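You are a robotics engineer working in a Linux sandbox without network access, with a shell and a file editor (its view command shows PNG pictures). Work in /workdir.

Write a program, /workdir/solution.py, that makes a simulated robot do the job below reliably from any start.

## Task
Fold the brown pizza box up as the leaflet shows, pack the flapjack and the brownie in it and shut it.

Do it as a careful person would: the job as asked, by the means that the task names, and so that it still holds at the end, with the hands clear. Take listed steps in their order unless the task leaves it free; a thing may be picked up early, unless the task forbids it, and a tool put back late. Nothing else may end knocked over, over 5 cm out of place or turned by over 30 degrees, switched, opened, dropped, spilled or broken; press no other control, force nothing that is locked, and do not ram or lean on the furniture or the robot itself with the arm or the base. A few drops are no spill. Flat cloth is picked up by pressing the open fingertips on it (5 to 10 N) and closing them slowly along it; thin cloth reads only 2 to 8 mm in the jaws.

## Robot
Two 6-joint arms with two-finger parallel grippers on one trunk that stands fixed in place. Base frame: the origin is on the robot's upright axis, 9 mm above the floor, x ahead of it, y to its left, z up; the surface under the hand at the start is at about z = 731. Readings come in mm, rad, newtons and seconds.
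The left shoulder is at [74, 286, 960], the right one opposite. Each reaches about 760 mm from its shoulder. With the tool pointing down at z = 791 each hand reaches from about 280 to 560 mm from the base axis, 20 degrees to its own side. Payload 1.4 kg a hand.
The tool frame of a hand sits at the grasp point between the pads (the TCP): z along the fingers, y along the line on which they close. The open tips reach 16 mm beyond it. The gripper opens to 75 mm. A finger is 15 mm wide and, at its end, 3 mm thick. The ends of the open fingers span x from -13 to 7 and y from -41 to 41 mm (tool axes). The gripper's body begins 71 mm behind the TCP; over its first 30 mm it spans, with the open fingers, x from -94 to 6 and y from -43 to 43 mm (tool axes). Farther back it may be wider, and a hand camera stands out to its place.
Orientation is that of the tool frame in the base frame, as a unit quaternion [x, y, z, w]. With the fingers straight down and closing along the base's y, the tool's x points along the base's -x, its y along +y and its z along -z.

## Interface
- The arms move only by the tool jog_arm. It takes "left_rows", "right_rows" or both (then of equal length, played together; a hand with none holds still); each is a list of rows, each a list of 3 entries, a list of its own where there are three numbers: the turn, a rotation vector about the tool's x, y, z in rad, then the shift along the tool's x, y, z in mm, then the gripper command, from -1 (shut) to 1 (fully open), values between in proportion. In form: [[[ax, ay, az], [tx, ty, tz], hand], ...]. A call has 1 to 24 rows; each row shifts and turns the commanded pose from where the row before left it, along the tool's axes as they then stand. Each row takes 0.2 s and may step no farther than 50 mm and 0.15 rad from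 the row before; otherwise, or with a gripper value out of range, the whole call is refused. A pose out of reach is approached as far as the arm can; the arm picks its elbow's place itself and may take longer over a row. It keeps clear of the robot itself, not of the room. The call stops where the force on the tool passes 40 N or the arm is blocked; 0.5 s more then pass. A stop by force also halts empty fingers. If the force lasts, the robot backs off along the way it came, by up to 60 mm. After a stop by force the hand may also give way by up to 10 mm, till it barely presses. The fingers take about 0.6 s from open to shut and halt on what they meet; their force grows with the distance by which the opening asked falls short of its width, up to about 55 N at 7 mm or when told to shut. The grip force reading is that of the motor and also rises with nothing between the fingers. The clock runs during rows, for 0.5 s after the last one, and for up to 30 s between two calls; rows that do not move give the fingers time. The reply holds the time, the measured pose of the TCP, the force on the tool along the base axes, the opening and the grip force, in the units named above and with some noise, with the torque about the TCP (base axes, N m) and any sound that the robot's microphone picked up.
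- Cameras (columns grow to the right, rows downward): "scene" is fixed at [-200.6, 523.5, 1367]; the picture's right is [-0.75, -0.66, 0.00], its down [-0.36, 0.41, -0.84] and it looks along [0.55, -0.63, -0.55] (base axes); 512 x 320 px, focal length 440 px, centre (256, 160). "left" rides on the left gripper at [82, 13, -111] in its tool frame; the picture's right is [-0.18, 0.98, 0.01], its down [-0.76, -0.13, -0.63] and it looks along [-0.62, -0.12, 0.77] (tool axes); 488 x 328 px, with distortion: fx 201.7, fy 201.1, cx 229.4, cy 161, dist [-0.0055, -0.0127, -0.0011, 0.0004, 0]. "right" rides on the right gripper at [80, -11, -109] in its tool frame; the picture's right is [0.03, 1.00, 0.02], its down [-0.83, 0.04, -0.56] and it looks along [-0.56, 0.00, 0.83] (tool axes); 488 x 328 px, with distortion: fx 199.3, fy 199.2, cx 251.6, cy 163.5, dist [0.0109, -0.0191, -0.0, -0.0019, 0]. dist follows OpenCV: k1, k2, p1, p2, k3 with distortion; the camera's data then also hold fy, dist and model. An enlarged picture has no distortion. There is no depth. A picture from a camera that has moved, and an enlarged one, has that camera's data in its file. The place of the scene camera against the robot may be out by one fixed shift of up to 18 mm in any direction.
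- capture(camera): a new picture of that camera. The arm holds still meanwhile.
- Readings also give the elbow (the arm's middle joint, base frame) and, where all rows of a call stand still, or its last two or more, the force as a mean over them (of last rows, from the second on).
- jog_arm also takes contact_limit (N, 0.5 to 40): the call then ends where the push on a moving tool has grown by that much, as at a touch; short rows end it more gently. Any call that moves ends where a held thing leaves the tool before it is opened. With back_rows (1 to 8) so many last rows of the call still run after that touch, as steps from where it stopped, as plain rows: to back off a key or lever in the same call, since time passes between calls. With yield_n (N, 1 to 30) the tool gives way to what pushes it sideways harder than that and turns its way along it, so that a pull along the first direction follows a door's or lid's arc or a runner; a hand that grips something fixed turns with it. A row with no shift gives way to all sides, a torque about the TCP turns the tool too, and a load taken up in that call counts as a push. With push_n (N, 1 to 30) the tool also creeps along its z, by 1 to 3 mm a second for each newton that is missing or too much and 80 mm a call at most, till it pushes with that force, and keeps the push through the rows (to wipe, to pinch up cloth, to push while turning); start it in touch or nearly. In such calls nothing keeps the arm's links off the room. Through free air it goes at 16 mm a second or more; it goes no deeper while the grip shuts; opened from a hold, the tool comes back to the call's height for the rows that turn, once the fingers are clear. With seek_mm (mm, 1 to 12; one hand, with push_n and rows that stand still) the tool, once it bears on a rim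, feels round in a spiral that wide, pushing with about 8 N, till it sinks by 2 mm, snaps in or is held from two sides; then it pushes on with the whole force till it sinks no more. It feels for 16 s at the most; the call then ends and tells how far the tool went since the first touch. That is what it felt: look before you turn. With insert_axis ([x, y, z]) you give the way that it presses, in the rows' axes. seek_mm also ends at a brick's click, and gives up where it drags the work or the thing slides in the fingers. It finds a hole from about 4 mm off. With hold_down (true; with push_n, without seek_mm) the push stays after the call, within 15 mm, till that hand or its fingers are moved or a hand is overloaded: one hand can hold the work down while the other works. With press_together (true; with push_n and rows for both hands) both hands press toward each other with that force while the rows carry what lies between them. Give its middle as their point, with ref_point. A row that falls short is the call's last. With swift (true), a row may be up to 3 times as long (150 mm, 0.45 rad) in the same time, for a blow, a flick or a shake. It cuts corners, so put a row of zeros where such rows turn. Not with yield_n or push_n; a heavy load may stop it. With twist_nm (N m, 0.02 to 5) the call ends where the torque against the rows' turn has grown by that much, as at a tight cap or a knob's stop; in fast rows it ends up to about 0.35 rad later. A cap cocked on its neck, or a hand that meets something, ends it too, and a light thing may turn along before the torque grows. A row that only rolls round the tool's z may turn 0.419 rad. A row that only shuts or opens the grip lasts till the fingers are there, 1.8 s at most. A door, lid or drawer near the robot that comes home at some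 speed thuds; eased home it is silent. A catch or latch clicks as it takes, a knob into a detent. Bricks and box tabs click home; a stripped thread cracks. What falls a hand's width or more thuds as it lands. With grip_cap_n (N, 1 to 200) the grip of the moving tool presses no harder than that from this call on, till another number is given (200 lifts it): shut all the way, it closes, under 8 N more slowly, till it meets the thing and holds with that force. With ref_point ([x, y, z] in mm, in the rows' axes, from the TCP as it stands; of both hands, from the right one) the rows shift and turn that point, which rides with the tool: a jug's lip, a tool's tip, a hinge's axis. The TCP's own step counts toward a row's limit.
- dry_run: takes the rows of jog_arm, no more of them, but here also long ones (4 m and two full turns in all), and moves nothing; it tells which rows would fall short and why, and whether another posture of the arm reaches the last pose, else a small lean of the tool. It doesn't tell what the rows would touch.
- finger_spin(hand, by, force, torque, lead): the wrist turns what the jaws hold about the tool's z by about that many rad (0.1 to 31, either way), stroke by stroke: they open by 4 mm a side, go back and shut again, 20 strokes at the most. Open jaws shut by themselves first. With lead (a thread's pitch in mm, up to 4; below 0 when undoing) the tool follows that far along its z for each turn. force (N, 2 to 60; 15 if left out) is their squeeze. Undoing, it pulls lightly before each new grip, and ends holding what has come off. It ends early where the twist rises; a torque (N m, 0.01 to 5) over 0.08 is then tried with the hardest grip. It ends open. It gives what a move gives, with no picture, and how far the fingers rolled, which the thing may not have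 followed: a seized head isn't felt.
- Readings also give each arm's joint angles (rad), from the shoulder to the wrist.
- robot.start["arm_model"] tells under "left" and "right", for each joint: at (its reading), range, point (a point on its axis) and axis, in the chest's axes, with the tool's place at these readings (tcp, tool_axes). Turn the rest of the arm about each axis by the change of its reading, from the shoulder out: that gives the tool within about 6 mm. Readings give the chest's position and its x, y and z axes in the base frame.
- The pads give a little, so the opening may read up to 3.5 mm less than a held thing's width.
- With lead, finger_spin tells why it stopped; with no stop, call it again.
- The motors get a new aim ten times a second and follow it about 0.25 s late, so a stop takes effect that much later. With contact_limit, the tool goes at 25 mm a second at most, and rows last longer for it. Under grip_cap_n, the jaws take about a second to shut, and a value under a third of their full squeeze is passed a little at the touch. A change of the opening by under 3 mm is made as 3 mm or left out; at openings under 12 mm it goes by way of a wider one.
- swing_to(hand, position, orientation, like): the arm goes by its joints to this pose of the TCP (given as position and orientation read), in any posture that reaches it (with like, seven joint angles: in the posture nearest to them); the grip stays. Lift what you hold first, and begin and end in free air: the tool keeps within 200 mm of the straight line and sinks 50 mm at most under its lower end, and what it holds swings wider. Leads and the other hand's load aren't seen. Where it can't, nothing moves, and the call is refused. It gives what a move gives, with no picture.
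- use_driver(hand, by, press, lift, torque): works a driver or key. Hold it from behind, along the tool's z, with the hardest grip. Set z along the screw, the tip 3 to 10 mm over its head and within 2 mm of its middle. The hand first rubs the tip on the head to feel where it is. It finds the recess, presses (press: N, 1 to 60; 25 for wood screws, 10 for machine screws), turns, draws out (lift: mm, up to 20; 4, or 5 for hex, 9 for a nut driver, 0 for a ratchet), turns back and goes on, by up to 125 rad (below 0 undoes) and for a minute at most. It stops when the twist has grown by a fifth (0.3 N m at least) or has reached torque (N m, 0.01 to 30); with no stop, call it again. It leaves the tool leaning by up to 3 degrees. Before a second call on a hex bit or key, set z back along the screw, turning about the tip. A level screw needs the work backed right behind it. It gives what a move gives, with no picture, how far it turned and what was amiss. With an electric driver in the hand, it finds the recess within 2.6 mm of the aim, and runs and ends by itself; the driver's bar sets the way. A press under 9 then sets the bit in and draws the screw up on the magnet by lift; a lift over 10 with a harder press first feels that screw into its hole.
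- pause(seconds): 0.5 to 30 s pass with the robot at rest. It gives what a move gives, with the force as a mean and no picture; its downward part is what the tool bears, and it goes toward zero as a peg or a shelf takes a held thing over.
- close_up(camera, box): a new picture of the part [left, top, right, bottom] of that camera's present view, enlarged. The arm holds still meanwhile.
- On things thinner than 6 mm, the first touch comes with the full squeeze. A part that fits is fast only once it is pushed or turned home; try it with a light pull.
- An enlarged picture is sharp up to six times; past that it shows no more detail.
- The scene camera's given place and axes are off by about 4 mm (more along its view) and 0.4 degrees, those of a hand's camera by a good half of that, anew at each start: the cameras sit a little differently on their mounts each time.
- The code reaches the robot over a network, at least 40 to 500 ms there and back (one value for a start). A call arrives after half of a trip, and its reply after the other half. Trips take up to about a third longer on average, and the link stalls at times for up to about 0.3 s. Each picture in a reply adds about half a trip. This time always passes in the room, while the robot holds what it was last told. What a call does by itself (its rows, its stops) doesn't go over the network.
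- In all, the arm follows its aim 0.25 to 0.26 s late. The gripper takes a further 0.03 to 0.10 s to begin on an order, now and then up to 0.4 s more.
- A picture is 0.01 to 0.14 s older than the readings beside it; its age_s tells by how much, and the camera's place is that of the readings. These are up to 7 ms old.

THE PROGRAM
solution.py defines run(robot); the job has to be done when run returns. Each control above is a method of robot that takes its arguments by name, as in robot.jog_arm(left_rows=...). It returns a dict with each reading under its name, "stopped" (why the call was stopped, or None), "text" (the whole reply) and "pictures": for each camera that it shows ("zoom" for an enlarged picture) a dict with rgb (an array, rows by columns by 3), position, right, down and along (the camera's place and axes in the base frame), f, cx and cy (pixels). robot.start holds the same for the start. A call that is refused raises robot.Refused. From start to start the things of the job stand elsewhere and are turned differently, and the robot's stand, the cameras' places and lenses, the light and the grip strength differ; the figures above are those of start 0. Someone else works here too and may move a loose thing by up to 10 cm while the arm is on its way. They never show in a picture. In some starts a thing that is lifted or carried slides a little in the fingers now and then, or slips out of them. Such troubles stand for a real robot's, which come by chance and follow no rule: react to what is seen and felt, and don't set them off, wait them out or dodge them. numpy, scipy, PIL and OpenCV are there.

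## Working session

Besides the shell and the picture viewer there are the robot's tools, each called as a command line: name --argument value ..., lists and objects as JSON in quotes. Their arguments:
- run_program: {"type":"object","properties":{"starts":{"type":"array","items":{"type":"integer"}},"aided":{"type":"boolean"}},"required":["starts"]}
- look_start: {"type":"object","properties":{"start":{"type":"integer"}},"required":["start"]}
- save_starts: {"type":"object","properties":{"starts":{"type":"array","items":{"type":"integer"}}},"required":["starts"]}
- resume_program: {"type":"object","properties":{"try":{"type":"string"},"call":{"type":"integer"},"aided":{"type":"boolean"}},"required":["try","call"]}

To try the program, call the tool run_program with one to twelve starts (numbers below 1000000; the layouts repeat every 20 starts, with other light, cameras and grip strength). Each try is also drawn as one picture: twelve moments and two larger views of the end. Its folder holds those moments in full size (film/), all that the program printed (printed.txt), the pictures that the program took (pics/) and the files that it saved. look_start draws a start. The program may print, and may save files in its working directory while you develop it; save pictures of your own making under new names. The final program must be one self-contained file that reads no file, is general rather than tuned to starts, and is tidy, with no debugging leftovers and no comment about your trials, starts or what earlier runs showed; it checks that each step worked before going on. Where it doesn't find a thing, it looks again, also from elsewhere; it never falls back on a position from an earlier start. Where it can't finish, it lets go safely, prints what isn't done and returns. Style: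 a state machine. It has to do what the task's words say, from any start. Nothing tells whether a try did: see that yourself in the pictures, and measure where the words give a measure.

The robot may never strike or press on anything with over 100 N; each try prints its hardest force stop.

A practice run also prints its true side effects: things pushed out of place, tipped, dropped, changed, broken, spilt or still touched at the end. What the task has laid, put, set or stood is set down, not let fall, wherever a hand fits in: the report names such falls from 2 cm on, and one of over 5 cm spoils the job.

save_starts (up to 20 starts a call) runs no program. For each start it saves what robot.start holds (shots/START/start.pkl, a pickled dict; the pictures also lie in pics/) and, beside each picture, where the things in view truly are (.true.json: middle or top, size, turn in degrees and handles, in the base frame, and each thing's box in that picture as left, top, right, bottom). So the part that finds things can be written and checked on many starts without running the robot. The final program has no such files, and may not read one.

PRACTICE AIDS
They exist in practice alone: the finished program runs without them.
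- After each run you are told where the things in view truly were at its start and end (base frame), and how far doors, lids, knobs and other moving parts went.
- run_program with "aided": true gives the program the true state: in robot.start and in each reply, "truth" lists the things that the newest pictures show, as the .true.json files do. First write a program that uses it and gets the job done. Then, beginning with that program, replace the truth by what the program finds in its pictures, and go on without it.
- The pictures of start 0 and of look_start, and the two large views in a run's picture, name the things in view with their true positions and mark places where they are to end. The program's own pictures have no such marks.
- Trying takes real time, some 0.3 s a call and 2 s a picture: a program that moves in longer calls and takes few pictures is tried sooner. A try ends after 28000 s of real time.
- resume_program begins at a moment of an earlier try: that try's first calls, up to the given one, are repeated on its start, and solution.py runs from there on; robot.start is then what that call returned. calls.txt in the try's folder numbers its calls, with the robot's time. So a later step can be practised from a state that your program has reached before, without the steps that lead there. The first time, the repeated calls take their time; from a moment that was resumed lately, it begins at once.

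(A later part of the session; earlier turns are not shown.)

```bash
cd /workdir && cat dev/see.py dev/belief.py
```

```text
from box import *  #DEV
from scipy import ndimage
from scipy.linalg import block_diag
from collections import namedtuple

PIECE = 18.0
GREEN, BLUE = 1, 2


def box_lines():
    """Short pieces of all lines of the card: (panel, kind, end, end, outward direction)."""
    lines = []
    for name, (parent, point, way, outline) in PANELS.items():
        corners = np.array(outline, float)
        spin = np.sign(cv2.contourArea(corners.astype(np.float32), True))
        hinges = [(n, np.array(p[1]), np.array(p[2])) for n, p in PANELS.items() if name in (n, p[0]) and p[0]]
        for a, b in zip(corners, np.roll(corners, -1, 0)):
            out = unit([b[1] - a[1], a[0] - b[0]]) * spin
            on = [n for n, p, d in hinges if abs((a - p) @ d) < 0.1 and abs((b - p) @ d) < 0.1]
            if on == [name]:
                lines.append((name, "crease", a, b, out))
            elif not on:
                lines.append((name, "edge", a, b, out))
    for s in (1, -1):
        lines.append(("floor", "slot", np.array([29.0 * s, 84.8]), np.array([66.0 * s, 84.8]), np.array([0, 1.0])))
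    pieces = []
    for name, kind, a, b, out in lines:
        count = int(np.linalg.norm(b - a) / PIECE + 0.45)
        stops = np.linspace(a, b, count + 1)
        pieces += [(name, kind, p, q, out) for p, q in zip(stops[:-1], stops[1:])]
    return pieces


LINES = box_lines()


def hidden(points, eye, frames):
    """Which points of the box have a panel between them and the eye."""
    covered = np.zeros(len(points), bool)
    for name, T in frames.items():
        back = inverse(T)
        local, origin = apply(back, points), apply(back, eye)
        face = CARD if origin[2] > CARD / 2 else 0.0
        behind = (local[:, 2] - face) * np.sign(origin[2] - face) < -0.3
        outline = np.array(PANELS[name][3], np.float32)
        for i in np.flatnonzero(behind & ~covered):
            hit = origin + (local[i] - origin) * (face - origin[2]) / (local[i, 2] - origin[2])
            covered[i] = cv2.pointPolygonTest(outline, (float(hit[0]), float(hit[1])), True) > 0.2
    return covered


def visible_lines(angles, eye, panels=PANELS):
    """The pieces that an eye (in the box's axes) should see: panel, dark line or not, and ends on the blank."""
    frames = panel_frames(angles)
    eyes = {name: apply(inverse(T), eye) for name, T in frames.items()}
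    found, middles = [], []
    for name, kind, a, b, out in (line for line in LINES if line[0] in panels):
        view = unit(eyes[name] - [*(a + b) / 2, CARD / 2])
        height, dark = (CARD if view[2] > 0 else 0.0), True
        if kind == "crease":
            bent = angles.get(name, 0.0)
            if bent > 25:
                height, dark = CARD / 2, False
        elif kind == "edge":
            u, v = (a + b) / 2
            cut = 86 < abs(u) < 91 and FLOOR_V < abs(v) < 141 and abs(out[0]) > 0.9
            flat = abs(angles.get("side+" if u > 0 else "side-", 0)) + abs(angles.get("front" if v > 0 else "back", 0)) < 8
            if cut and flat:
                if "ear" not in name:
                    continue
                a, b = a + 1.4 * out, b + 1.4 * out
            elif view[:2] @ out > 0.25:
                height = CARD / 2
            else:
                dark = False
        found.append((name, dark, np.array([[*a, height], [*b, height]])))
        middle = apply(frames[name], [*(a + b) / 2, height])
        middles.append(middle + unit(eye - middle) * (5.0 if kind == "crease" else 0.5))
    covered = hidden(np.array(middles), eye, frames)
    return [piece for piece, gone in zip(found, covered) if not gone]


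def folded(pieces, angles):
    """The pieces' ends in the box's axes."""
    frames = panel_frames(angles)
    return np.array([apply(frames[name], ends) for name, _, ends in pieces]).reshape(-1, 2, 3)


def prepare(picture):
    """Adds a logarithmic colour picture and a mask of what is neither gripper nor border."""
    rgb = picture["rgb"].astype(np.float32)
    smooth = cv2.GaussianBlur(rgb, (0, 0), 1.0)
    level = np.percentile(smooth[..., 0], 75)
    warmth = (smooth[..., 0] - smooth[..., 2]) / (smooth[..., 0] + 12)
    grey = (smooth[..., 0] < 0.16 * level) | ((smooth[..., 0] < 0.5 * level) & (warmth < 0.2))
    grey = cv2.morphologyEx(grey.astype(np.uint8), cv2.MORPH_OPEN, np.ones((5, 5)))
    picture["free"] = 1.0 - cv2.dilate(grey, np.ones((9, 9))).astype(np.float32)
    picture["log"] = np.log(rgb + 12)
    return picture


def line_responses(picture, ends, dark, widths, reach):
    """For each piece, how much the picture looks like its line at each sideways offset (half pixels)."""
    along = ends[:, 1] - ends[:, 0]
    normal = unit(along[:, ::-1] * [1, -1])
    pad = 16
    offsets = np.arange(-2 * reach - pad, 2 * reach + pad + 1) / 2
    shares = np.linspace(0.08, 0.92, 12)
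    grid = (ends[:, None, None, 0] + shares[None, :, None, None] * along[:, None, None]
            + offsets[None, None, :, None] * normal[:, None, None]).astype(np.float32)
    flat = grid.reshape(-1, len(offsets), 2)
    strips = cv2.remap(picture["log"], flat, None, cv2.INTER_LINEAR, borderMode=cv2.BORDER_REPLICATE)
    profiles = strips.reshape(len(ends), len(shares), -1, 3).mean(1)
    free = cv2.remap(picture["free"], flat, None, cv2.INTER_NEAREST).reshape(len(ends), len(shares), -1).mean(1) > 0.9
    responses = np.zeros(free.shape)
    for i, profile in enumerate(profiles):
        sigma = np.clip(0.9 * widths[i], 1.8, 7.0)
        ridge = ndimage.gaussian_filter1d(profile.mean(1) - profile.mean(), sigma, order=2) * sigma ** 2 * 2.5
        if dark[i]:
            strength = np.maximum(ridge, 0)
        else:
            slope = ndimage.gaussian_filter1d(profile, 2.0, axis=0, order=1) * 5.0
            grey = slope.mean(1)
            strength = np.sqrt(grey ** 2 + 4 * ((slope - grey[:, None]) ** 2).sum(1))
        peaks = (strength >= np.roll(strength, 1)) & (strength > np.roll(strength, -1)) & free[i]
        near = ndimage.maximum_filter1d(strength * free[i], 17)
        responses[i] = peaks * strength ** 2 / (strength ** 2 + 0.05 ** 2) * strength / (near + 1e-6)
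    return responses[:, pad:-pad], free[:, pad:-pad]


def fit_lines(picture, dark, place, prior, rounds=3):
    """Fits parameters so that the pieces, put before the camera by place(parameters), lie on the picture's lines.

    The parameters are 0 with covariance prior beforehand. Gives them with their covariance and each piece's match.
    """
    rng = np.random.default_rng(0)
    count = len(prior)
    x, spread = np.zeros(count), prior
    weight = np.linalg.inv(prior)
    steps = 0.02 * np.sqrt(np.diag(prior))
    match, seen = np.zeros(len(dark)), np.zeros(len(dark), bool)
    size = picture["rgb"].shape[1::-1]
    for _ in range(rounds):
        points = place(x)
        ends = to_pixels(picture, points)
        middle = ends.mean(1)
        use = ((points[..., 2].min(1) > 40) & (np.linalg.norm(ends[:, 1] - ends[:, 0], axis=1) > 3)
               & (middle > -10).all(1) & (middle < np.add(size, 10)).all(1))
        if use.sum() < 3:
            return x, prior, match * 0, seen
        ends, middle = ends[use], middle[use]
        shifts = np.stack([(to_pixels(picture, place(x + d)[use]).mean(1) - middle) / d.sum()
                           for d in np.diag(steps)], -1)
        normal = unit((ends[:, 1] - ends[:, 0])[:, ::-1] * [1, -1])
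        A = np.einsum("ni,nij->nj", normal, shifts)
        scatter = np.sqrt(np.einsum("ni,ij,nj->n", A, spread, A))
        reach = int(np.clip(3 * np.percentile(scatter, 90), 8, 90))
        scale = picture["f"] / points[use].mean(1)[:, 2]
        peaks, free = line_responses(picture, ends, dark[use], CARD * scale, reach)
        rows = np.arange(len(A))
        noise = np.hypot(0.5, 0.6 * scale)
        shift, cover = np.zeros(count), spread
        while True:
            blur = max(np.median(np.sqrt(np.einsum("ni,ij,nj->n", A, cover, A))) / 4, np.median(noise))
            lags = np.arange(-int(5 * blur), int(5 * blur) + 1) / 2
            ridge = np.exp(ndimage.grey_dilation(np.log(peaks + 1e-3), structure=[-0.5 * (lags / blur) ** 2]))
            ridge = np.where(free, ridge, np.maximum(ridge, 0.15))
            tries = rng.multivariate_normal(shift, cover, 3000)
            columns = np.clip(np.rint(2 * (tries @ A.T + reach)).astype(int), 0, 4 * reach)
            score = ridge[rows, columns].sum(1) - 0.25 * np.einsum("ki,ij,kj->k", tries + x, weight, tries + x)
            best = tries[np.argsort(score)[-60:]]
            shift, cover = best[-15:].mean(0), 0.6 * np.cov(best.T).reshape(count, count) + 0.15 * cover
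            if blur <= np.median(noise):
                break
        offsets = np.arange(-2 * reach, 2 * reach + 1) / 2
        for slack in (3.0, 2.5, 2.0, 1.5, 1.5):
            likely = peaks * np.exp(-0.5 * ((offsets - (A @ shift)[:, None]) / (slack * noise[:, None])) ** 2)
            strength = likely.max(1)
            W = A.T * strength / (2 * noise ** 2)
            covariance = np.linalg.inv(W @ A + weight)
            shift = covariance @ (W @ offsets[likely.argmax(1)] - weight @ x)
        x = x + shift
        spread = 0.12 * spread + 6 * covariance
        match[:], seen[:] = 0, False
        match[use] = strength
        seen[use] = free[rows, np.clip(np.rint(2 * (A @ shift + reach)).astype(int), 0, 4 * reach)]
    return x, covariance, match, seen


Fit = namedtuple("Fit", "shift covariance angles match weakest")


def fit_box(picture, hand, lens, prior, angles, spreads, panels):
    """Fits the hand's pose in the box's axes, and the creases that have a spread, to the lines of some panels.
    Gives also each seen piece's match, and the mean match of those that run across or along the box, if less."""
    pieces = visible_lines(angles, (hand @ lens)[:3, 3], panels)

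    def shape(x):
        return {**angles, **{name: angles[name] + change for name, change in zip(spreads, x[6:])}}

    def place(x):
        return apply(inverse(hand @ shifted(x) @ lens), folded(pieces, shape(x)))

    x, covariance, match, seen = fit_lines(picture, np.array([dark for _, dark, _ in pieces]), place,
                                           block_diag(prior, *np.square(list(spreads.values()))))
    picture.setdefault('drawn', []).append((place(x)[seen], match[seen], shape(x)))  #DEV
    ways = unit(np.diff(folded(pieces, shape(x))[seen], axis=1)[:, 0])[:, :2] ** 2
    return Fit(x[:6], covariance[:6, :6], shape(x), match[seen], (match[seen] @ ways / (ways.sum(0) + 1)).min())


def measure_box(picture, hand, lens, prior, angles, former, rigid):
    """Fits the panels that have not been worked on, and then the creases that stood at their former angles and
    were bent toward the given ones. Gives both fits."""
    moved = carried_by(former)
    spreads = {name: 7.0 if name in former else 2.5 for name in CREASES
               if name in former or (angles[name] and name not in rigid)}
    base = fit_box(picture, hand, lens, prior, angles, {name: spreads[name] for name in spreads if name not in moved},
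                   [name for name in PANELS if name not in moved])
    if not former:
        return base, base
    count = int(max(abs(angles[name] - former[name]) for name in former) / 12) + 3
    guesses = [{name: former[name] + share * (angles[name] - former[name]) for name in former}
               for share in np.linspace(0, 1.15, count)]
    fits = [fit_box(picture, hand @ shifted(base.shift), lens, 4 * base.covariance, {**base.angles, **guess},
                    {name: spreads[name] for name in spreads if name in moved}, moved) for guess in guesses]
    return base, max(fits, key=lambda fit: (fit.match - 0.3).sum())


def edge_maps(picture):
    """For each of 12 directions, how clearly a line runs that way through each pixel."""
    smooth = cv2.GaussianBlur(picture["log"], (0, 0), 0.8)
    slopes = cv2.Sobel(smooth, cv2.CV_32F, 0, 1) - 1j * cv2.Sobel(smooth, cv2.CV_32F, 1, 0)
    aligned, energy = (ndimage.gaussian_filter(part.sum(2), 1.8) for part in (slopes ** 2, np.abs(slopes) ** 2))
    aligned /= energy + 0.3 * ndimage.gaussian_filter(energy, 7) + np.percentile(energy, 30)
    return np.array([np.maximum((aligned * np.exp(-2j * np.pi * k / 12)).real, 0) ** 2 for k in range(12)], np.float32)


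def search(picture, camera, ends, xs, ys, yaws, count):
    """The likeliest places (x, y, yaw) on a grid for a thing whose lines have these ends, best first."""
    step = xs[1] - xs[0]
    slack = 2 * int(0.7 * step * picture["f"] / (camera[2, 3] - ends[..., 2].mean()) + 0.5) + 1
    maps = np.pad(ndimage.maximum_filter(edge_maps(picture), (1, slack, slack)), ((0,), (1,), (1,)))
    maps[:, 1:-1, 1:-1] -= ndimage.uniform_filter(maps, (1, 41, 41))[:, 1:-1, 1:-1] / 2
    view = inverse(camera)
    grid = np.stack(np.meshgrid(xs, ys, 0, indexing="ij"), -1) @ view[:3, :3].T
    scores = []
    for yaw in yaws:
        a, b = (to_pixels(picture, (grid + apply(view @ frame(turn([0, 0, yaw])), ends[:, k])).astype(np.float32))
                for k in (0, 1))
        way = np.rint(np.arctan2(*(b - a).T[::-1]).T * 12 / np.pi).astype(int) % 12
        spot = np.clip((a + b) / 2 + 1.5, 0, np.array(maps.shape[:0:-1]) - 1).astype(int)
        scores.append(maps[way, spot[..., 1], spot[..., 0]].mean(-1))
    scores = np.array(scores)
    peaks = np.argwhere(scores == ndimage.maximum_filter(scores, 5))
    peaks = peaks[np.argsort(-scores[tuple(peaks.T)])[:count]]
    search.scores = scores[tuple(peaks.T)]  #DEV
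    return [np.array([xs[i], ys[j], yaws[k]]) for k, i, j in peaks]


def top_view(picture, image, camera, plane, xs, ys):
    """An image that belongs to the picture, sampled on a grid in a plane."""
    grid = apply(inverse(camera) @ plane, np.stack(np.broadcast_arrays(xs[:, None], ys, 0), -1))
    return cv2.remap(image, to_pixels(picture, grid).astype(np.float32), None, cv2.INTER_LINEAR)


def redness(picture, against=GREEN):
    """How much redder than wood and card each pixel is, against another colour."""
    smooth = cv2.GaussianBlur(np.log(picture["rgb"].astype(np.float32) + 6), (0, 0), 1.5)
    red = smooth[..., 0] - smooth[..., against]
    return red - np.median(red[smooth[..., 0] >= np.percentile(smooth[..., 0], 60)])


def speckle(picture):
    """Fine texture without a direction, in units of that of wood and card."""
    green = picture["log"][..., 1]
    slopes = cv2.Sobel(green, cv2.CV_32F, 0, 1) + 1j * cv2.Sobel(green, cv2.CV_32F, 1, 0)
    aligned, energy = (ndimage.gaussian_filter(part, 1.5) for part in (slopes ** 2, np.abs(slopes) ** 2))
    grain = np.sqrt(np.maximum(energy - np.abs(aligned), 1e-6))
    return grain / np.median(grain[green >= np.percentile(green, 60)])


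BAR = np.array([125.0, 52.0, 20.0])
BAR_CORNERS = np.array([[1, 1, 0], [-1, 1, 0], [-1, -1, 0], [1, -1, 0]]) * BAR / 2
BAR_RIM = np.array([[a + (b - a) * k / 5, a + (b - a) * (k + 1) / 5]
                    for a, b in zip(BAR_CORNERS, np.roll(BAR_CORNERS, -1, 0)) for k in range(5)])


def fit_bar(picture, camera, top):
    """Moves the frame of a bar's top face onto the picture's lines. Gives it with how much it looks like a bar."""
    def moved(x):
        return top @ frame(turn([0, 0, x[3]]), x[:3])

    x, _, match, _ = fit_lines({**picture, "free": np.ones_like(picture["free"])}, np.zeros(len(BAR_RIM), bool),
                               lambda x: apply(inverse(camera) @ moved(x), BAR_RIM), np.diag([3, 3, 0.5, 0.04]) ** 2, 2)
    face = (moved(x), np.linspace(-55, 55, 40), np.linspace(-19, 19, 14))
    red, rough = (np.percentile(top_view(picture, image(picture), camera, *face), 15) for image in (redness, speckle))
    picture.setdefault('bars', []).append((moved(x), match, red, rough))  #DEV
    return moved(x), match.mean() * np.clip(rough / 2.5, 0, 1) * np.clip(3 + red / 0.08, 0, 1)
from arm import *  #DEV
from see import *  #DEV

TABLE = 740.0       # the table's height by definition; the true one shows in the arms' fitted errors
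JITTER = np.diag([0.002] * 3 + [0.5] * 3) ** 2


class Belief:
    """What is known of the box and of the arms' errors; every sight of the box improves both."""

    def __init__(self, start):
        self.left, self.right = self.arms = Arm("left", start), Arm("right", start)
        self.angles, self.former, self.rigid = dict.fromkeys(CREASES, 0.0), {}, ()
        self.places, self.drifts, self.sights = [np.zeros(3)], [(np.zeros(3), np.array([500, 500, 3.0]))], []
        self.covariance = np.diag(np.r_[ERROR_SPREAD, ERROR_SPREAD, 0, 0, 0] ** 2)

    def box(self, epoch=-1):
        return lying(*self.places[epoch], TABLE)

    def box_moved(self, by_mm, by_rad, to=None):
        """Notes that the box may now be so far from where it was, or from where it was taken to."""
        self.places.append(np.array(self.places[-1] if to is None else to, float))
        spread = np.array([by_mm, by_mm, by_rad])
        self.drifts.append((self.places[-1] - self.places[-2], 3 * spread))
        grow = np.eye(len(self.covariance))
        grow = np.vstack([grow, grow[-3:]])
        self.covariance = grow @ self.covariance @ grow.T
        self.covariance[-3:, -3:] += np.diag(spread ** 2)

    def expect(self, angles):
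        """Notes that some creases are about to be bent, and where they should come to rest."""
        self.former = {**{name: self.angles[name] for name in angles}, **self.former}
        self.angles = {**self.angles, **angles}

    def predict(self, arm, q, strain, epoch):
        """Hand pose in the box's axes, and its change (hand axes) with every unknown."""
        T, slopes = arm.corrected(q, strain, slopes=True)
        B, count = self.box(epoch), len(ERROR_MEAN)
        H = np.zeros((6, len(self.covariance)))
        first = count * self.arms.index(arm)
        H[:, first:first + count] = slopes
        back, first = T[:3, :3].T, 2 * count + 3 * epoch
        H[3:, first:first + 2] = -back[:, :2]
        H[:, first + 2] = -np.r_[back[:, 2], back @ np.cross([0, 0, 1], T[:3, 3] - B[:3, 3])]
        return inverse(B) @ T, H

    def adjust(self):
        """Fits the arms' errors and the box's places to all sights so far."""
        count, size = len(ERROR_MEAN), len(self.covariance)
        links = np.eye(size)
        links[2 * count + 3:, 2 * count:-3] -= np.eye(size - 2 * count - 3)
        mean = np.concatenate([ERROR_MEAN, ERROR_MEAN] + [d[0] for d in self.drifts])
        weight = np.concatenate([ERROR_SPREAD, ERROR_SPREAD] + [d[1] for d in self.drifts]) ** -2.0
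        for sweep in range(4):
            x = np.concatenate([self.left.errors, self.right.errors] + self.places)
            normal, pull = links.T * weight @ links, links.T * weight @ (mean - links @ x)
            for arm, q, strain, epoch, seen, information in self.sights:
                T, H = self.predict(arm, q, strain, epoch)
                miss = twist(inverse(T) @ seen)
                trust = H.T @ information / (1 + (miss @ information @ miss / 20 if sweep > 1 else 0))
                normal, pull = normal + trust @ H, pull + trust @ miss
            self.covariance = np.linalg.inv(normal)
            x = x + self.covariance @ pull
            self.left.errors, self.right.errors = x[:count], x[count:2 * count]
            self.places = list(x[2 * count:].reshape(-1, 3))

    def measure(self, arm, picture, place=None):
        """Fits the box to a picture from a hand's camera, starting where it should be or at another place."""
        T, H = self.predict(arm, arm.q, arm.strain(), len(self.places) - 1)
        prior = 2 * H @ self.covariance @ H.T + 9 * JITTER
        if place is not None:
            T = inverse(lying(*place, TABLE)) @ self.box() @ T
        record(self, picture, T, arm.lens, prior, self.angles, self.former, self.rigid)  #DEV
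        return (*measure_box(picture, T, arm.lens, prior, self.angles, self.former, self.rigid), T, prior)

    def take_in(self, arm, picture):
        """Learns from a picture, and gives whether it showed the box and all that was in doubt."""
        base, bent, T, prior = self.measure(arm, picture)
        report(self, arm, picture, base, bent)  #DEV
        if len(base.match) < 16 or base.match.mean() < 0.38 or base.weakest < 0.28:
            return False
        if base.shift @ np.linalg.solve(prior, base.shift) > 8:
            self.box_moved(8, 0.04)
        gained = np.linalg.inv(base.covariance) - 0.9 * np.linalg.inv(prior)
        shift = np.linalg.solve(gained, np.linalg.solve(base.covariance, base.shift))
        self.sights.append((arm, arm.q, arm.strain(), len(self.places) - 1, T @ shifted(shift),
                            np.linalg.inv(np.linalg.inv(gained) + JITTER)))
        self.adjust()
        if len(bent.match) < 4 or bent.match.mean() < 0.36:
            return False
        self.angles, self.former = bent.angles, {}
        return True
```

```bash
cd /workdir && cat dev/arm.py dev/rig.py
```

```text
from box import *  #DEV

FULL_OPEN = 75.0
DRAG = np.array([7, 21, 15, 13, 15, 15]) * 1e-3         # rad by which friction lets each joint trail
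STIFFNESS = np.array([80, 80, 80, 10, 10, 10]) * 1e3    # N mm / rad
TIP = np.array([0.0, 0.0, 16.0])
UP = np.array([0.0, 0.0, 1.0])

# An arm's unknown errors: foot turn and shift, joint zeros, sag under weight, play, hand turn and shift.
ERROR_MEAN = np.r_[0, -0.02, 0, 0, 0, 0, [0] * 6, 0.008, 0, 0.008, 0.015, 0.003, [0.001] * 5, [0] * 6]
ERROR_SPREAD = np.r_[[0.008] * 3, [12] * 3, 0.015, 0.02, 0.02, 0.05, 0.03, 0.07, 0.015, 0.015, 0.015, 0.02,
                     [0.001] * 6, [0.005] * 3, [1.5] * 3]


class Trouble(Exception):
    """A step did not work."""


class Way:
    """A waypoint: true hand pose, opening, force to press with at a point of the hand, mm per row, the only
    standing panels and things that may be touched (None: any panel), and whether the box is no obstacle at all."""

    def __init__(self, pose, opening=None, push=(0, 0, 0), step=20.0, at=TIP, touch=None, on_box=False):
        self.pose, self.opening, self.step, self.at, self.touch, self.on_box = pose, opening, step, at, touch, on_box
        self.push = np.r_[push, np.cross(pose[:3, :3] @ (at - TIP), push)]


class Arm:
    """One arm: what it was told, what it reads, and where its hand truly is."""

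    def __init__(self, side, start):
        self.side = side
        self.chain = Chain(start["arm_model"][side], np.array(start["chest position"]))
        self.errors = ERROR_MEAN.copy()
        self.aim = np.array(start["arm_model"][side]["at"])[JOINTS]
        self.opening, self.push, self.lead = FULL_OPEN, np.zeros(6), np.zeros(6)
        self.holding = False
        self.read(start)
        self.wanted = self.q.copy()
        self.mount = inverse(self.chain.pose(self.aim)) @ camera_frame(start["pictures"][side])
        self.lens = self.mount.copy()

    def read(self, reply):
        q = np.array(reply[self.side + "_joint angles"])[JOINTS]
        J = self.chain.jacobian(q)[:3]
        miss = np.array(reply[self.side + "_position"]) - self.chain.pose(q)[:3, 3]
        self.q = q + J.T @ np.linalg.solve(J @ J.T + 4e4 * np.eye(3), miss)
        self.width = reply[self.side + "_gripper_width"]
        self.force = np.array(reply.get(self.side + "_mean force", reply[self.side + "_wrist_force"]))

    def let_be(self):
        """Takes the place that the arm has got to as the one that it was told."""
        self.aim, self.wanted, self.push, self.lead = self.q.copy(), self.q.copy(), np.zeros(6), np.zeros(6)

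    def back_drag(self, q):
        """The friction against turning each joint backward; the shoulder then lifts the arm's weight."""
        reach = np.linalg.norm((self.chain.pose(q)[:3, 3] - self.chain.points[0])[:2])
        return np.r_[DRAG[0], 0.003 + 6e-5 * reach, DRAG[2:]]

    def strain(self):
        """To which side of its play each joint is drawn, from -1 to 1."""
        return np.clip((self.aim - self.q) / DRAG, -1, 1)

    def corrected(self, q, strain=0.0, slopes=False):
        """True hand pose at these joint readings; with slopes, also its change (hand axes) with each error."""
        e, chain = self.errors, self.chain
        lever = -chain.jacobian(q, (-44, 0, -90))[2] / [1, 400, 300, 100, 100, 1]
        bends = np.hstack([np.eye(6), np.diag(lever)[:, 1:5], -np.eye(6) * strain])
        true = q + bends @ e[6:22]
        R = turn(e[:3])
        T = frame(R, e[3:6] + chain.points[1] - R @ chain.points[1]) @ chain.pose(true) @ frame(turn(e[22:25]), e[25:])
        if not slopes:
            return T
        J = chain.jacobian(true)
        back = T[:3, :3].T
        foot = np.block([[back, np.zeros((3, 3))], [back @ np.cross(np.eye(3), T[:3, 3] - chain.points[1]).T, back]])
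        return T, np.hstack([foot, np.vstack([back @ R @ J[3:], back @ R @ J[:3]]) @ bends, np.eye(6)])

    def pose(self):
        return self.corrected(self.q, self.strain())

    def goal(self):
        """The pose that was last asked for."""
        return self.corrected(self.wanted)

    def joints_for(self, pose):
        read = pose
        for _ in range(3):
            q = self.chain.solve(read)
            read = self.chain.pose(q) @ inverse(self.corrected(q)) @ pose
        return self.chain.solve(read)

    def press_angles(self, q, push):
        return self.chain.jacobian(q, TIP).T @ push / STIFFNESS

    def lines(self, ways):
        """Steps (joints, opening, push) along straight lines through the waypoints."""
        T, opening, push, steps = self.goal(), self.opening, self.push, []
        for way in ways:
            to_open = opening if way.opening is None else way.opening
            swing = np.linalg.norm(turn_vector(T[:3, :3].T @ way.pose[:3, :3]))
            length = max(np.linalg.norm(way.pose[:3, 3] - T[:3, 3]), 100 * swing, abs(to_open - opening) / 2,
                         2 * np.linalg.norm((way.push - push)[:3]))
            count = max(1, int(np.ceil(max(length / way.step, swing / 0.09) - 1e-3)))
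            for share in np.arange(1, count + 1) / count:
                steps.append((self.joints_for(blend(T, way.pose, share)), opening + share * (to_open - opening),
                              push + share * (way.push - push)))
            T, opening, push = way.pose, to_open, way.push
        return steps

    def sweep(self, route, opening=FULL_OPEN):
        """Steps along straight lines of the joints, eased at both ends."""
        legs = (np.abs(np.diff(route, axis=0)) / [0.06, 0.06, 0.06, 0.08, 0.08, 0.09]).max(1) + 1e-6
        count = int(legs.sum()) + 2
        gone = legs.sum() * (1 - np.cos(np.pi * np.arange(1, count + 1) / count)) / 2
        joints = np.array([np.interp(gone, np.r_[0, legs.cumsum()], angles) for angles in np.transpose(route)])
        return [(q, opening, np.zeros(6)) for q in joints.T]

    def aims(self, steps):
        """What to tell the joints and the fingers for these steps; each joint is led by what friction takes back."""
        aims = []
        for q, opening, push in steps:
            self.lead = np.clip(self.lead + 5 * (q - self.wanted), -0.95 * self.back_drag(q), 0.95 * DRAG)
            self.wanted, self.opening, self.push = q, opening, push
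            aims.append((q + self.lead + self.press_angles(q, push), opening))
        return aims

    def trimmed_aim(self):
        """An aim that takes up what each joint still lacks."""
        lack = self.wanted - self.q + self.errors[16:22] * self.strain()
        drag = np.where(lack > 0, DRAG, self.back_drag(self.q))
        lead = np.sign(lack) * np.clip((self.aim - self.q) * np.sign(lack), 0.75 * drag, 1.6 * drag)
        self.lead = np.where(np.abs(lack) > 0.0012, lead, self.aim - self.wanted)
        return self.wanted + self.lead, self.opening

    def spaced(self, aims):
        """The aims within the joints' ranges, with more between those that lie over a row apart."""
        spaced, A = [], self.chain.pose(self.aim)
        for aim, opening in aims:
            aim = np.clip(aim, self.chain.limits[:, 0] + 0.015, self.chain.limits[:, 1] - 0.015)
            B = self.chain.pose(aim)
            spin, shift = np.linalg.norm(twist(inverse(A) @ B).reshape(2, 3), axis=1)
            count = int(max(shift / 48, spin / 0.145)) + 1
            spaced += [(self.chain.solve(blend(A, B, i / count)), opening) for i in range(1, count)] + [(aim, opening)]
            A = B
        return spaced

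    def row(self, aim, opening):
        step = twist(inverse(self.chain.pose(self.aim)) @ self.chain.pose(aim))
        self.aim = aim
        return [step[:3].tolist(), step[3:].tolist(), float(np.clip(2 * opening / FULL_OPEN - 1, -1, 1))]
from belief import *  #DEV
from clear import *  #DEV
from itertools import product
from contextlib import contextmanager, suppress

PARKED = np.array([-0.25, 0.1, 1.6, 1.3, 1.57, 0.0])
RAISED = np.array([0.25, 1.45, 1.25])       # shoulder, elbow and wrist with the hand high above everything
ARMS_APART = 24.0
MOST_LACK = 13.0


class Rehearsed(Exception):
    """Ends the rehearsal of a stroke, with the room that the hands would lack."""


class Rig(Belief):
    """Moves both arms and keeps them clear of each other, of the robot, of the box and of the other things."""

    def __init__(self, robot):
        super().__init__(robot.start)
        self.robot, self.heard, self.things, self.rehearsing = robot, "", {}, False

    # Motion

    def send(self, aims, rest=1, **options):
        """Plays the arms' aims together, and some rows of rest. Card that springs away from a finger stops
        the robot as a lost load would; the move then goes on from there."""
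        aims = {arm: arm.spaced(its) for arm, its in aims.items()}
        count = max(map(len, aims.values())) + rest
        aims = {arm: its + its[-1:] * (count - len(its)) for arm, its in aims.items()}
        for first in range(0, count, 24):
            rows = {arm.side + "_rows": [arm.row(*aim) for aim in its[first:first + 24]] for arm, its in aims.items()}
            reply = self.robot.jog_arm(**rows, **options)
            for arm in self.arms:
                arm.read(reply)
            if reply.get('heard'): debug('! sound', reply['heard'])  #DEV
            self.heard += reply.get("heard") or ""
            stopped = reply["stopped"] or ""
            if "left the tool" in stopped and not (self.left.holding or self.right.holding):
                debug('!', stopped[:60])  #DEV
                row = re.search(r"row (\d+)", stopped)
                done = first + (int(row[1]) - 1 if row else 0)
                remaining = {arm: aims[arm][done:] if arm in aims else [(arm.aim, arm.opening)] for arm in self.arms}
                for arm in self.arms:
                    arm.aim = arm.q.copy()
                return self.send(remaining, **options)
            if stopped or "out of reach" in reply["text"]:
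                for arm in self.arms:
                    arm.let_be()
                raise Trouble("a move was cut short: %s" % (stopped or "out of reach"))

    def play(self, steps, **options):
        for arm, its in steps.items():
            if min(arm.chain.margin(q) for q, _, _ in its) < 0.01:
                debug(min((q for q, _, _ in its), key=arm.chain.margin).round(2).tolist())  #DEV
                raise Trouble("the %s hand can't reach" % arm.side)
        self.send({arm: arm.aims(its) for arm, its in steps.items()}, **options)

    def go(self, arm, *ways, **options):
        self.play({arm: arm.lines(ways)}, **options)

    def wait(self, seconds):
        for _ in range(int(np.ceil(seconds / 30))):
            reply = self.robot.pause(seconds=float(seconds / np.ceil(seconds / 30)))
            for arm in self.arms:
                arm.read(reply)

    def reset(self, arm):
        """Tells the robot anew, as an absolute pose, that an arm in free air is meant to be where it is."""
        debug('! reset', arm.side, (1000 * (arm.aim - arm.q)).round())  #DEV
        arm.let_be()
        T = arm.chain.pose(arm.aim)
        with suppress(self.robot.Refused):
            arm.read(self.robot.swing_to(hand=arm.side, position=T[:3, 3].tolist(), like=np.insert(arm.aim, 2, 0).tolist(),
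                                         orientation=Rotation.from_matrix(T[:3, :3]).as_quat().tolist()))

    def trim(self, arm, within=0.8):
        """Nudges a hand in free air until it is where it was asked to be."""
        for _ in range(5):
            if np.linalg.norm(apply(arm.pose(), TIP) - apply(arm.goal(), TIP)) < within:
                break
            self.send({arm: [arm.trimmed_aim()]})

    def follow(self, arm, ways, axes, low, high, force, slack=5.0):
        """Goes through the waypoints against a load, which is learned on the way in each waypoint's own axes
        and kept within bounds. The waypoints go along when the box and the hand that holds it give way.
        Gives how many of them were reached."""
        force, holder = np.array(force, float), self.other(arm)
        held = apply(holder.pose(), TIP)
        for reached, (way, R) in enumerate(zip(ways, axes)):
            for tries in range(16, -1, -1):
                pose = frame(origin=(apply(holder.pose(), TIP) - held) * [1, 1, 0]) @ way.pose
                self.go(arm, Way(pose, way.opening, R @ force, way.step, way.at))
                lag = R.T @ (apply(pose, way.at) - apply(arm.pose(), way.at))
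                give = (R.T @ arm.chain.jacobian(arm.q, way.at)[:3]) ** 2 @ (1 / STIFFNESS)
                was, force = force, np.clip(force + 0.7 * lag / give, low, high)
                debug("follow", reached, was, lag, (pose - way.pose)[:2, 3], watch(self))  #DEV
                if lag[0] < slack and abs(force[1] - was[1]) * give[1] < slack:
                    break
                if lag[0] >= slack and (was[0] >= high[0] or not tries):
                    return reached
        return len(ways)

    # Planning

    def other(self, arm):
        return self.left if arm is self.right else self.right

    @contextmanager
    def supposing(self, angles):
        """Lets moves be planned for the box as it is going to be."""
        present, self.angles = self.angles, {**self.angles, **angles}
        try:
            yield
        finally:
            self.angles = present

    def rehearse(self, stroke, place):
        """The room that the hands would lack for a stroke if the box lay at a place. Nothing moves."""
        present, self.places[-1], self.rehearsing = self.places[-1], place, True
        try:
            stroke()
        except Rehearsed as rehearsed:
            return rehearsed.args[0]
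        finally:
            self.places[-1], self.rehearsing = present, False

    def can_slide(self, to):
        """Whether the box gets to a place without pushing the other things."""
        frames = panel_frames(self.angles)
        outline = np.array([apply(frames[name], [*end, 0]) for name, _, end, _, _ in LINES])
        passed = [apply(lying(*place, TABLE), outline) for place in np.linspace(self.places[-1], to, 5)]
        gaps = np.array([[block_gap(points, block) for block in self.things.values()] for points in passed])
        return (gaps >= np.minimum(gaps[0], 8)).all()

    def cramp(self, spheres, touch=(), aloft=True):
        """By how many mm an arm would lack room from the robot, the box, the other things and the table; aloft,
        also from whatever else may lie on the table."""
        local = np.c_[apply(inverse(self.box()), spheres[:, :3]), spheres[:, 3]]
        fingers, frames = 2 * len(FINGER), panel_frames(self.angles)
        gaps = panel_gaps(local, frames)
        standing = [gaps[name][:fingers].min() for name, T in frames.items()
                    if touch is not None and name not in touch and T[2, 2] < 0.98]
        heights = local[:, 2] - local[:, 3]
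        lacks = [trunk_lack(spheres), 14 - min(gap[fingers:].min() for gap in gaps.values()),
                 58 - heights.min() if aloft else 16 - heights[fingers:].min(), 2 * (9 - min(standing, default=9))]
        lacks += [max(6 - block_gap(spheres[:fingers], block), 14 - block_gap(spheres[fingers:], block))
                  for name, block in self.things.items() if name not in (touch or ())]
        self.why = lacks  #DEV
        return max(0, *lacks)

    def rate(self, arm, plan, options):
        """(lack of room, option, spheres) for each option whose waypoints, plan(option), the arm can reach."""
        for rank, option in enumerate(options):
            worst, filled = 0, []
            for way in plan(option):
                q = arm.joints_for(way.pose)
                aim = q + arm.press_angles(q, way.push)
                worst = max(worst, 120 * (0.15 - min(arm.chain.margin(q), 0.1 + arm.chain.margin(aim))))
                if worst <= MOST_LACK:
                    spheres = arm_spheres(arm, q, way.opening)
                    filled.append(spheres[spheres[:, 3] > 3.5])
                    worst = max(worst, 0 if way.on_box else self.cramp(spheres, way.touch, False),
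                                trunk_lack(arm_spheres(arm, aim, way.opening)) if way.push.any() else 0)
                if worst > MOST_LACK:
                    if os.environ.get('WHY'): print(option, len(filled), round(worst), np.round(getattr(self, "why", 0)), q.round(2).tolist())  #DEV
                    break
            else:
                yield worst + 2 * rank / len(options), option, np.vstack(filled)

    def choose(self, arm, plan, options):
        """The first of the options that leave an arm most room to work alone; the other one is parked."""
        others = arm_spheres(self.other(arm), PARKED, FULL_OPEN)
        best, least = None, MOST_LACK + 2
        for lack, option, spheres in self.rate(arm, plan, options):
            if os.environ.get('WHY'): print(option, lack, sphere_gap(spheres, others))  #DEV
            lack += max(0, ARMS_APART - sphere_gap(spheres, others))
            if lack < least:
                best, least = option, lack
            if least < 2:
                break
        self.settle(best, least)
        self.park(self.other(arm))
        return best

    def choose_both(self, arm, plan, options, others_plan, others_options):
        """An option for each arm, such that they can work side by side."""
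        firsts, seconds = (sorted(self.rate(*its), key=lambda rated: rated[0]) for its in
                           ((arm, plan, options), (self.other(arm), others_plan, others_options)))
        best, least = None, MOST_LACK + 2
        for first, second in sorted(product(firsts[:50], seconds[:50]), key=lambda pair: pair[0][0] + pair[1][0]):
            if first[0] + second[0] >= least:
                break
            if os.environ.get('WHY'): print('pair', first[1], second[1], round(first[0]), round(second[0]), round(sphere_gap(first[2], second[2])))  #DEV
            lack = first[0] + second[0] + max(0, ARMS_APART - sphere_gap(first[2], second[2]))
            if lack < least:
                best, least = (first[1], second[1]), lack
        self.settle(best, least)
        return best

    def settle(self, choice, lack):
        if self.rehearsing:
            raise Rehearsed(lack)
        debug("! choose", "", choice, round(lack, 1))  #DEV
        if choice is None:
            raise Trouble("the hands have no room to work")

    def travel(self, arm, q, opening=FULL_OPEN, first=False):
        """Takes a hand through free air to these joint angles, over the box and round the other arm,
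        which is parked if this one goes first and finds it in the way."""
        other = self.other(arm)
        others = arm_spheres(other, other.q, other.width)

        def raised(q, by):
            return np.r_[q[0], q[1:4] + by * (RAISED - q[1:4]), q[4:]]

        def lack(route):
            passed = (arm_spheres(arm, a + share * (b - a), opening)
                      for a, b in zip(route, route[1:]) for share in np.arange(0.05, 1, 0.1))
            return max(max(self.cramp(spheres), ARMS_APART - sphere_gap(spheres, others)) for spheres in passed)

        best, least = None, np.inf
        for by in (0, 0.2, 0.45, 0.7, 1):
            route = [arm.wanted] + [raised(arm.wanted, by), raised(q, by)] * (by > 0) + [q]
            cost = lack(route) + 2 * by
            if cost < least:
                best, least = route, cost
            if cost < 2 * by + 1:
                break
        if first and least > 4:
            self.park(other)
            return self.travel(arm, q, opening)
        if least > 10: debug("! travel", arm.side, round(least), max([round(self.cramp(arm_spheres(arm, a + t * (b - a), opening))), i, round(t, 2), np.argmax(self.why).item()] for i, (a, b) in enumerate(zip(best, best[1:])) for t in np.arange(0.05, 1, 0.1).tolist()))  #DEV
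        if least > 22:
            raise Trouble("the %s hand has no free way" % arm.side)
        self.play({arm: arm.sweep(best, opening)}, rest=2)

    def park(self, arm):
        if not np.allclose(arm.wanted, PARKED):
            self.travel(arm, PARKED)

    def hover(self, arm, way, height=85.0, first=True):
        """Takes a hand to a height over a waypoint."""
        lift = TABLE + height - apply(way.pose, TIP)[2]
        self.travel(arm, arm.joints_for(frame(origin=lift * UP) @ way.pose), way.opening, first)

    def lift_off(self, arm, height=85.0):
        """Stops pressing, where the hand has got to, and raises it straight up."""
        here = frame(arm.goal()[:3, :3], (arm.pose() if arm.push.any() else arm.goal())[:3, 3])
        lift = max(TABLE + height - apply(here, TIP)[2], 10)
        self.go(arm, Way(frame(origin=6 * UP) @ here, step=10), Way(frame(origin=lift * UP) @ here, step=15))
        if np.abs(arm.aim - arm.q).max() > 0.075:
            self.reset(arm)

    def back_out(self, arm):
        """Lets go of the card and draws a hand back above the box: along its fingers, or else upward."""
        for back in (-arm.pose()[:3, 2], UP, unit((0.6, 0, 1))):
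            here = arm.pose()
            length = (TABLE + 100 - apply(here, TIP)[2]) / max(back[2], 0.6)
            if length > 25:
                ways = [Way(here, min(arm.width + 14, FULL_OPEN), step=4), Way(frame(origin=length * back) @ here, step=8)]
                with suppress(Trouble):
                    self.send({arm: arm.aims(arm.lines(ways))})
            self.reset(arm)
            if length <= 25:
                return
```

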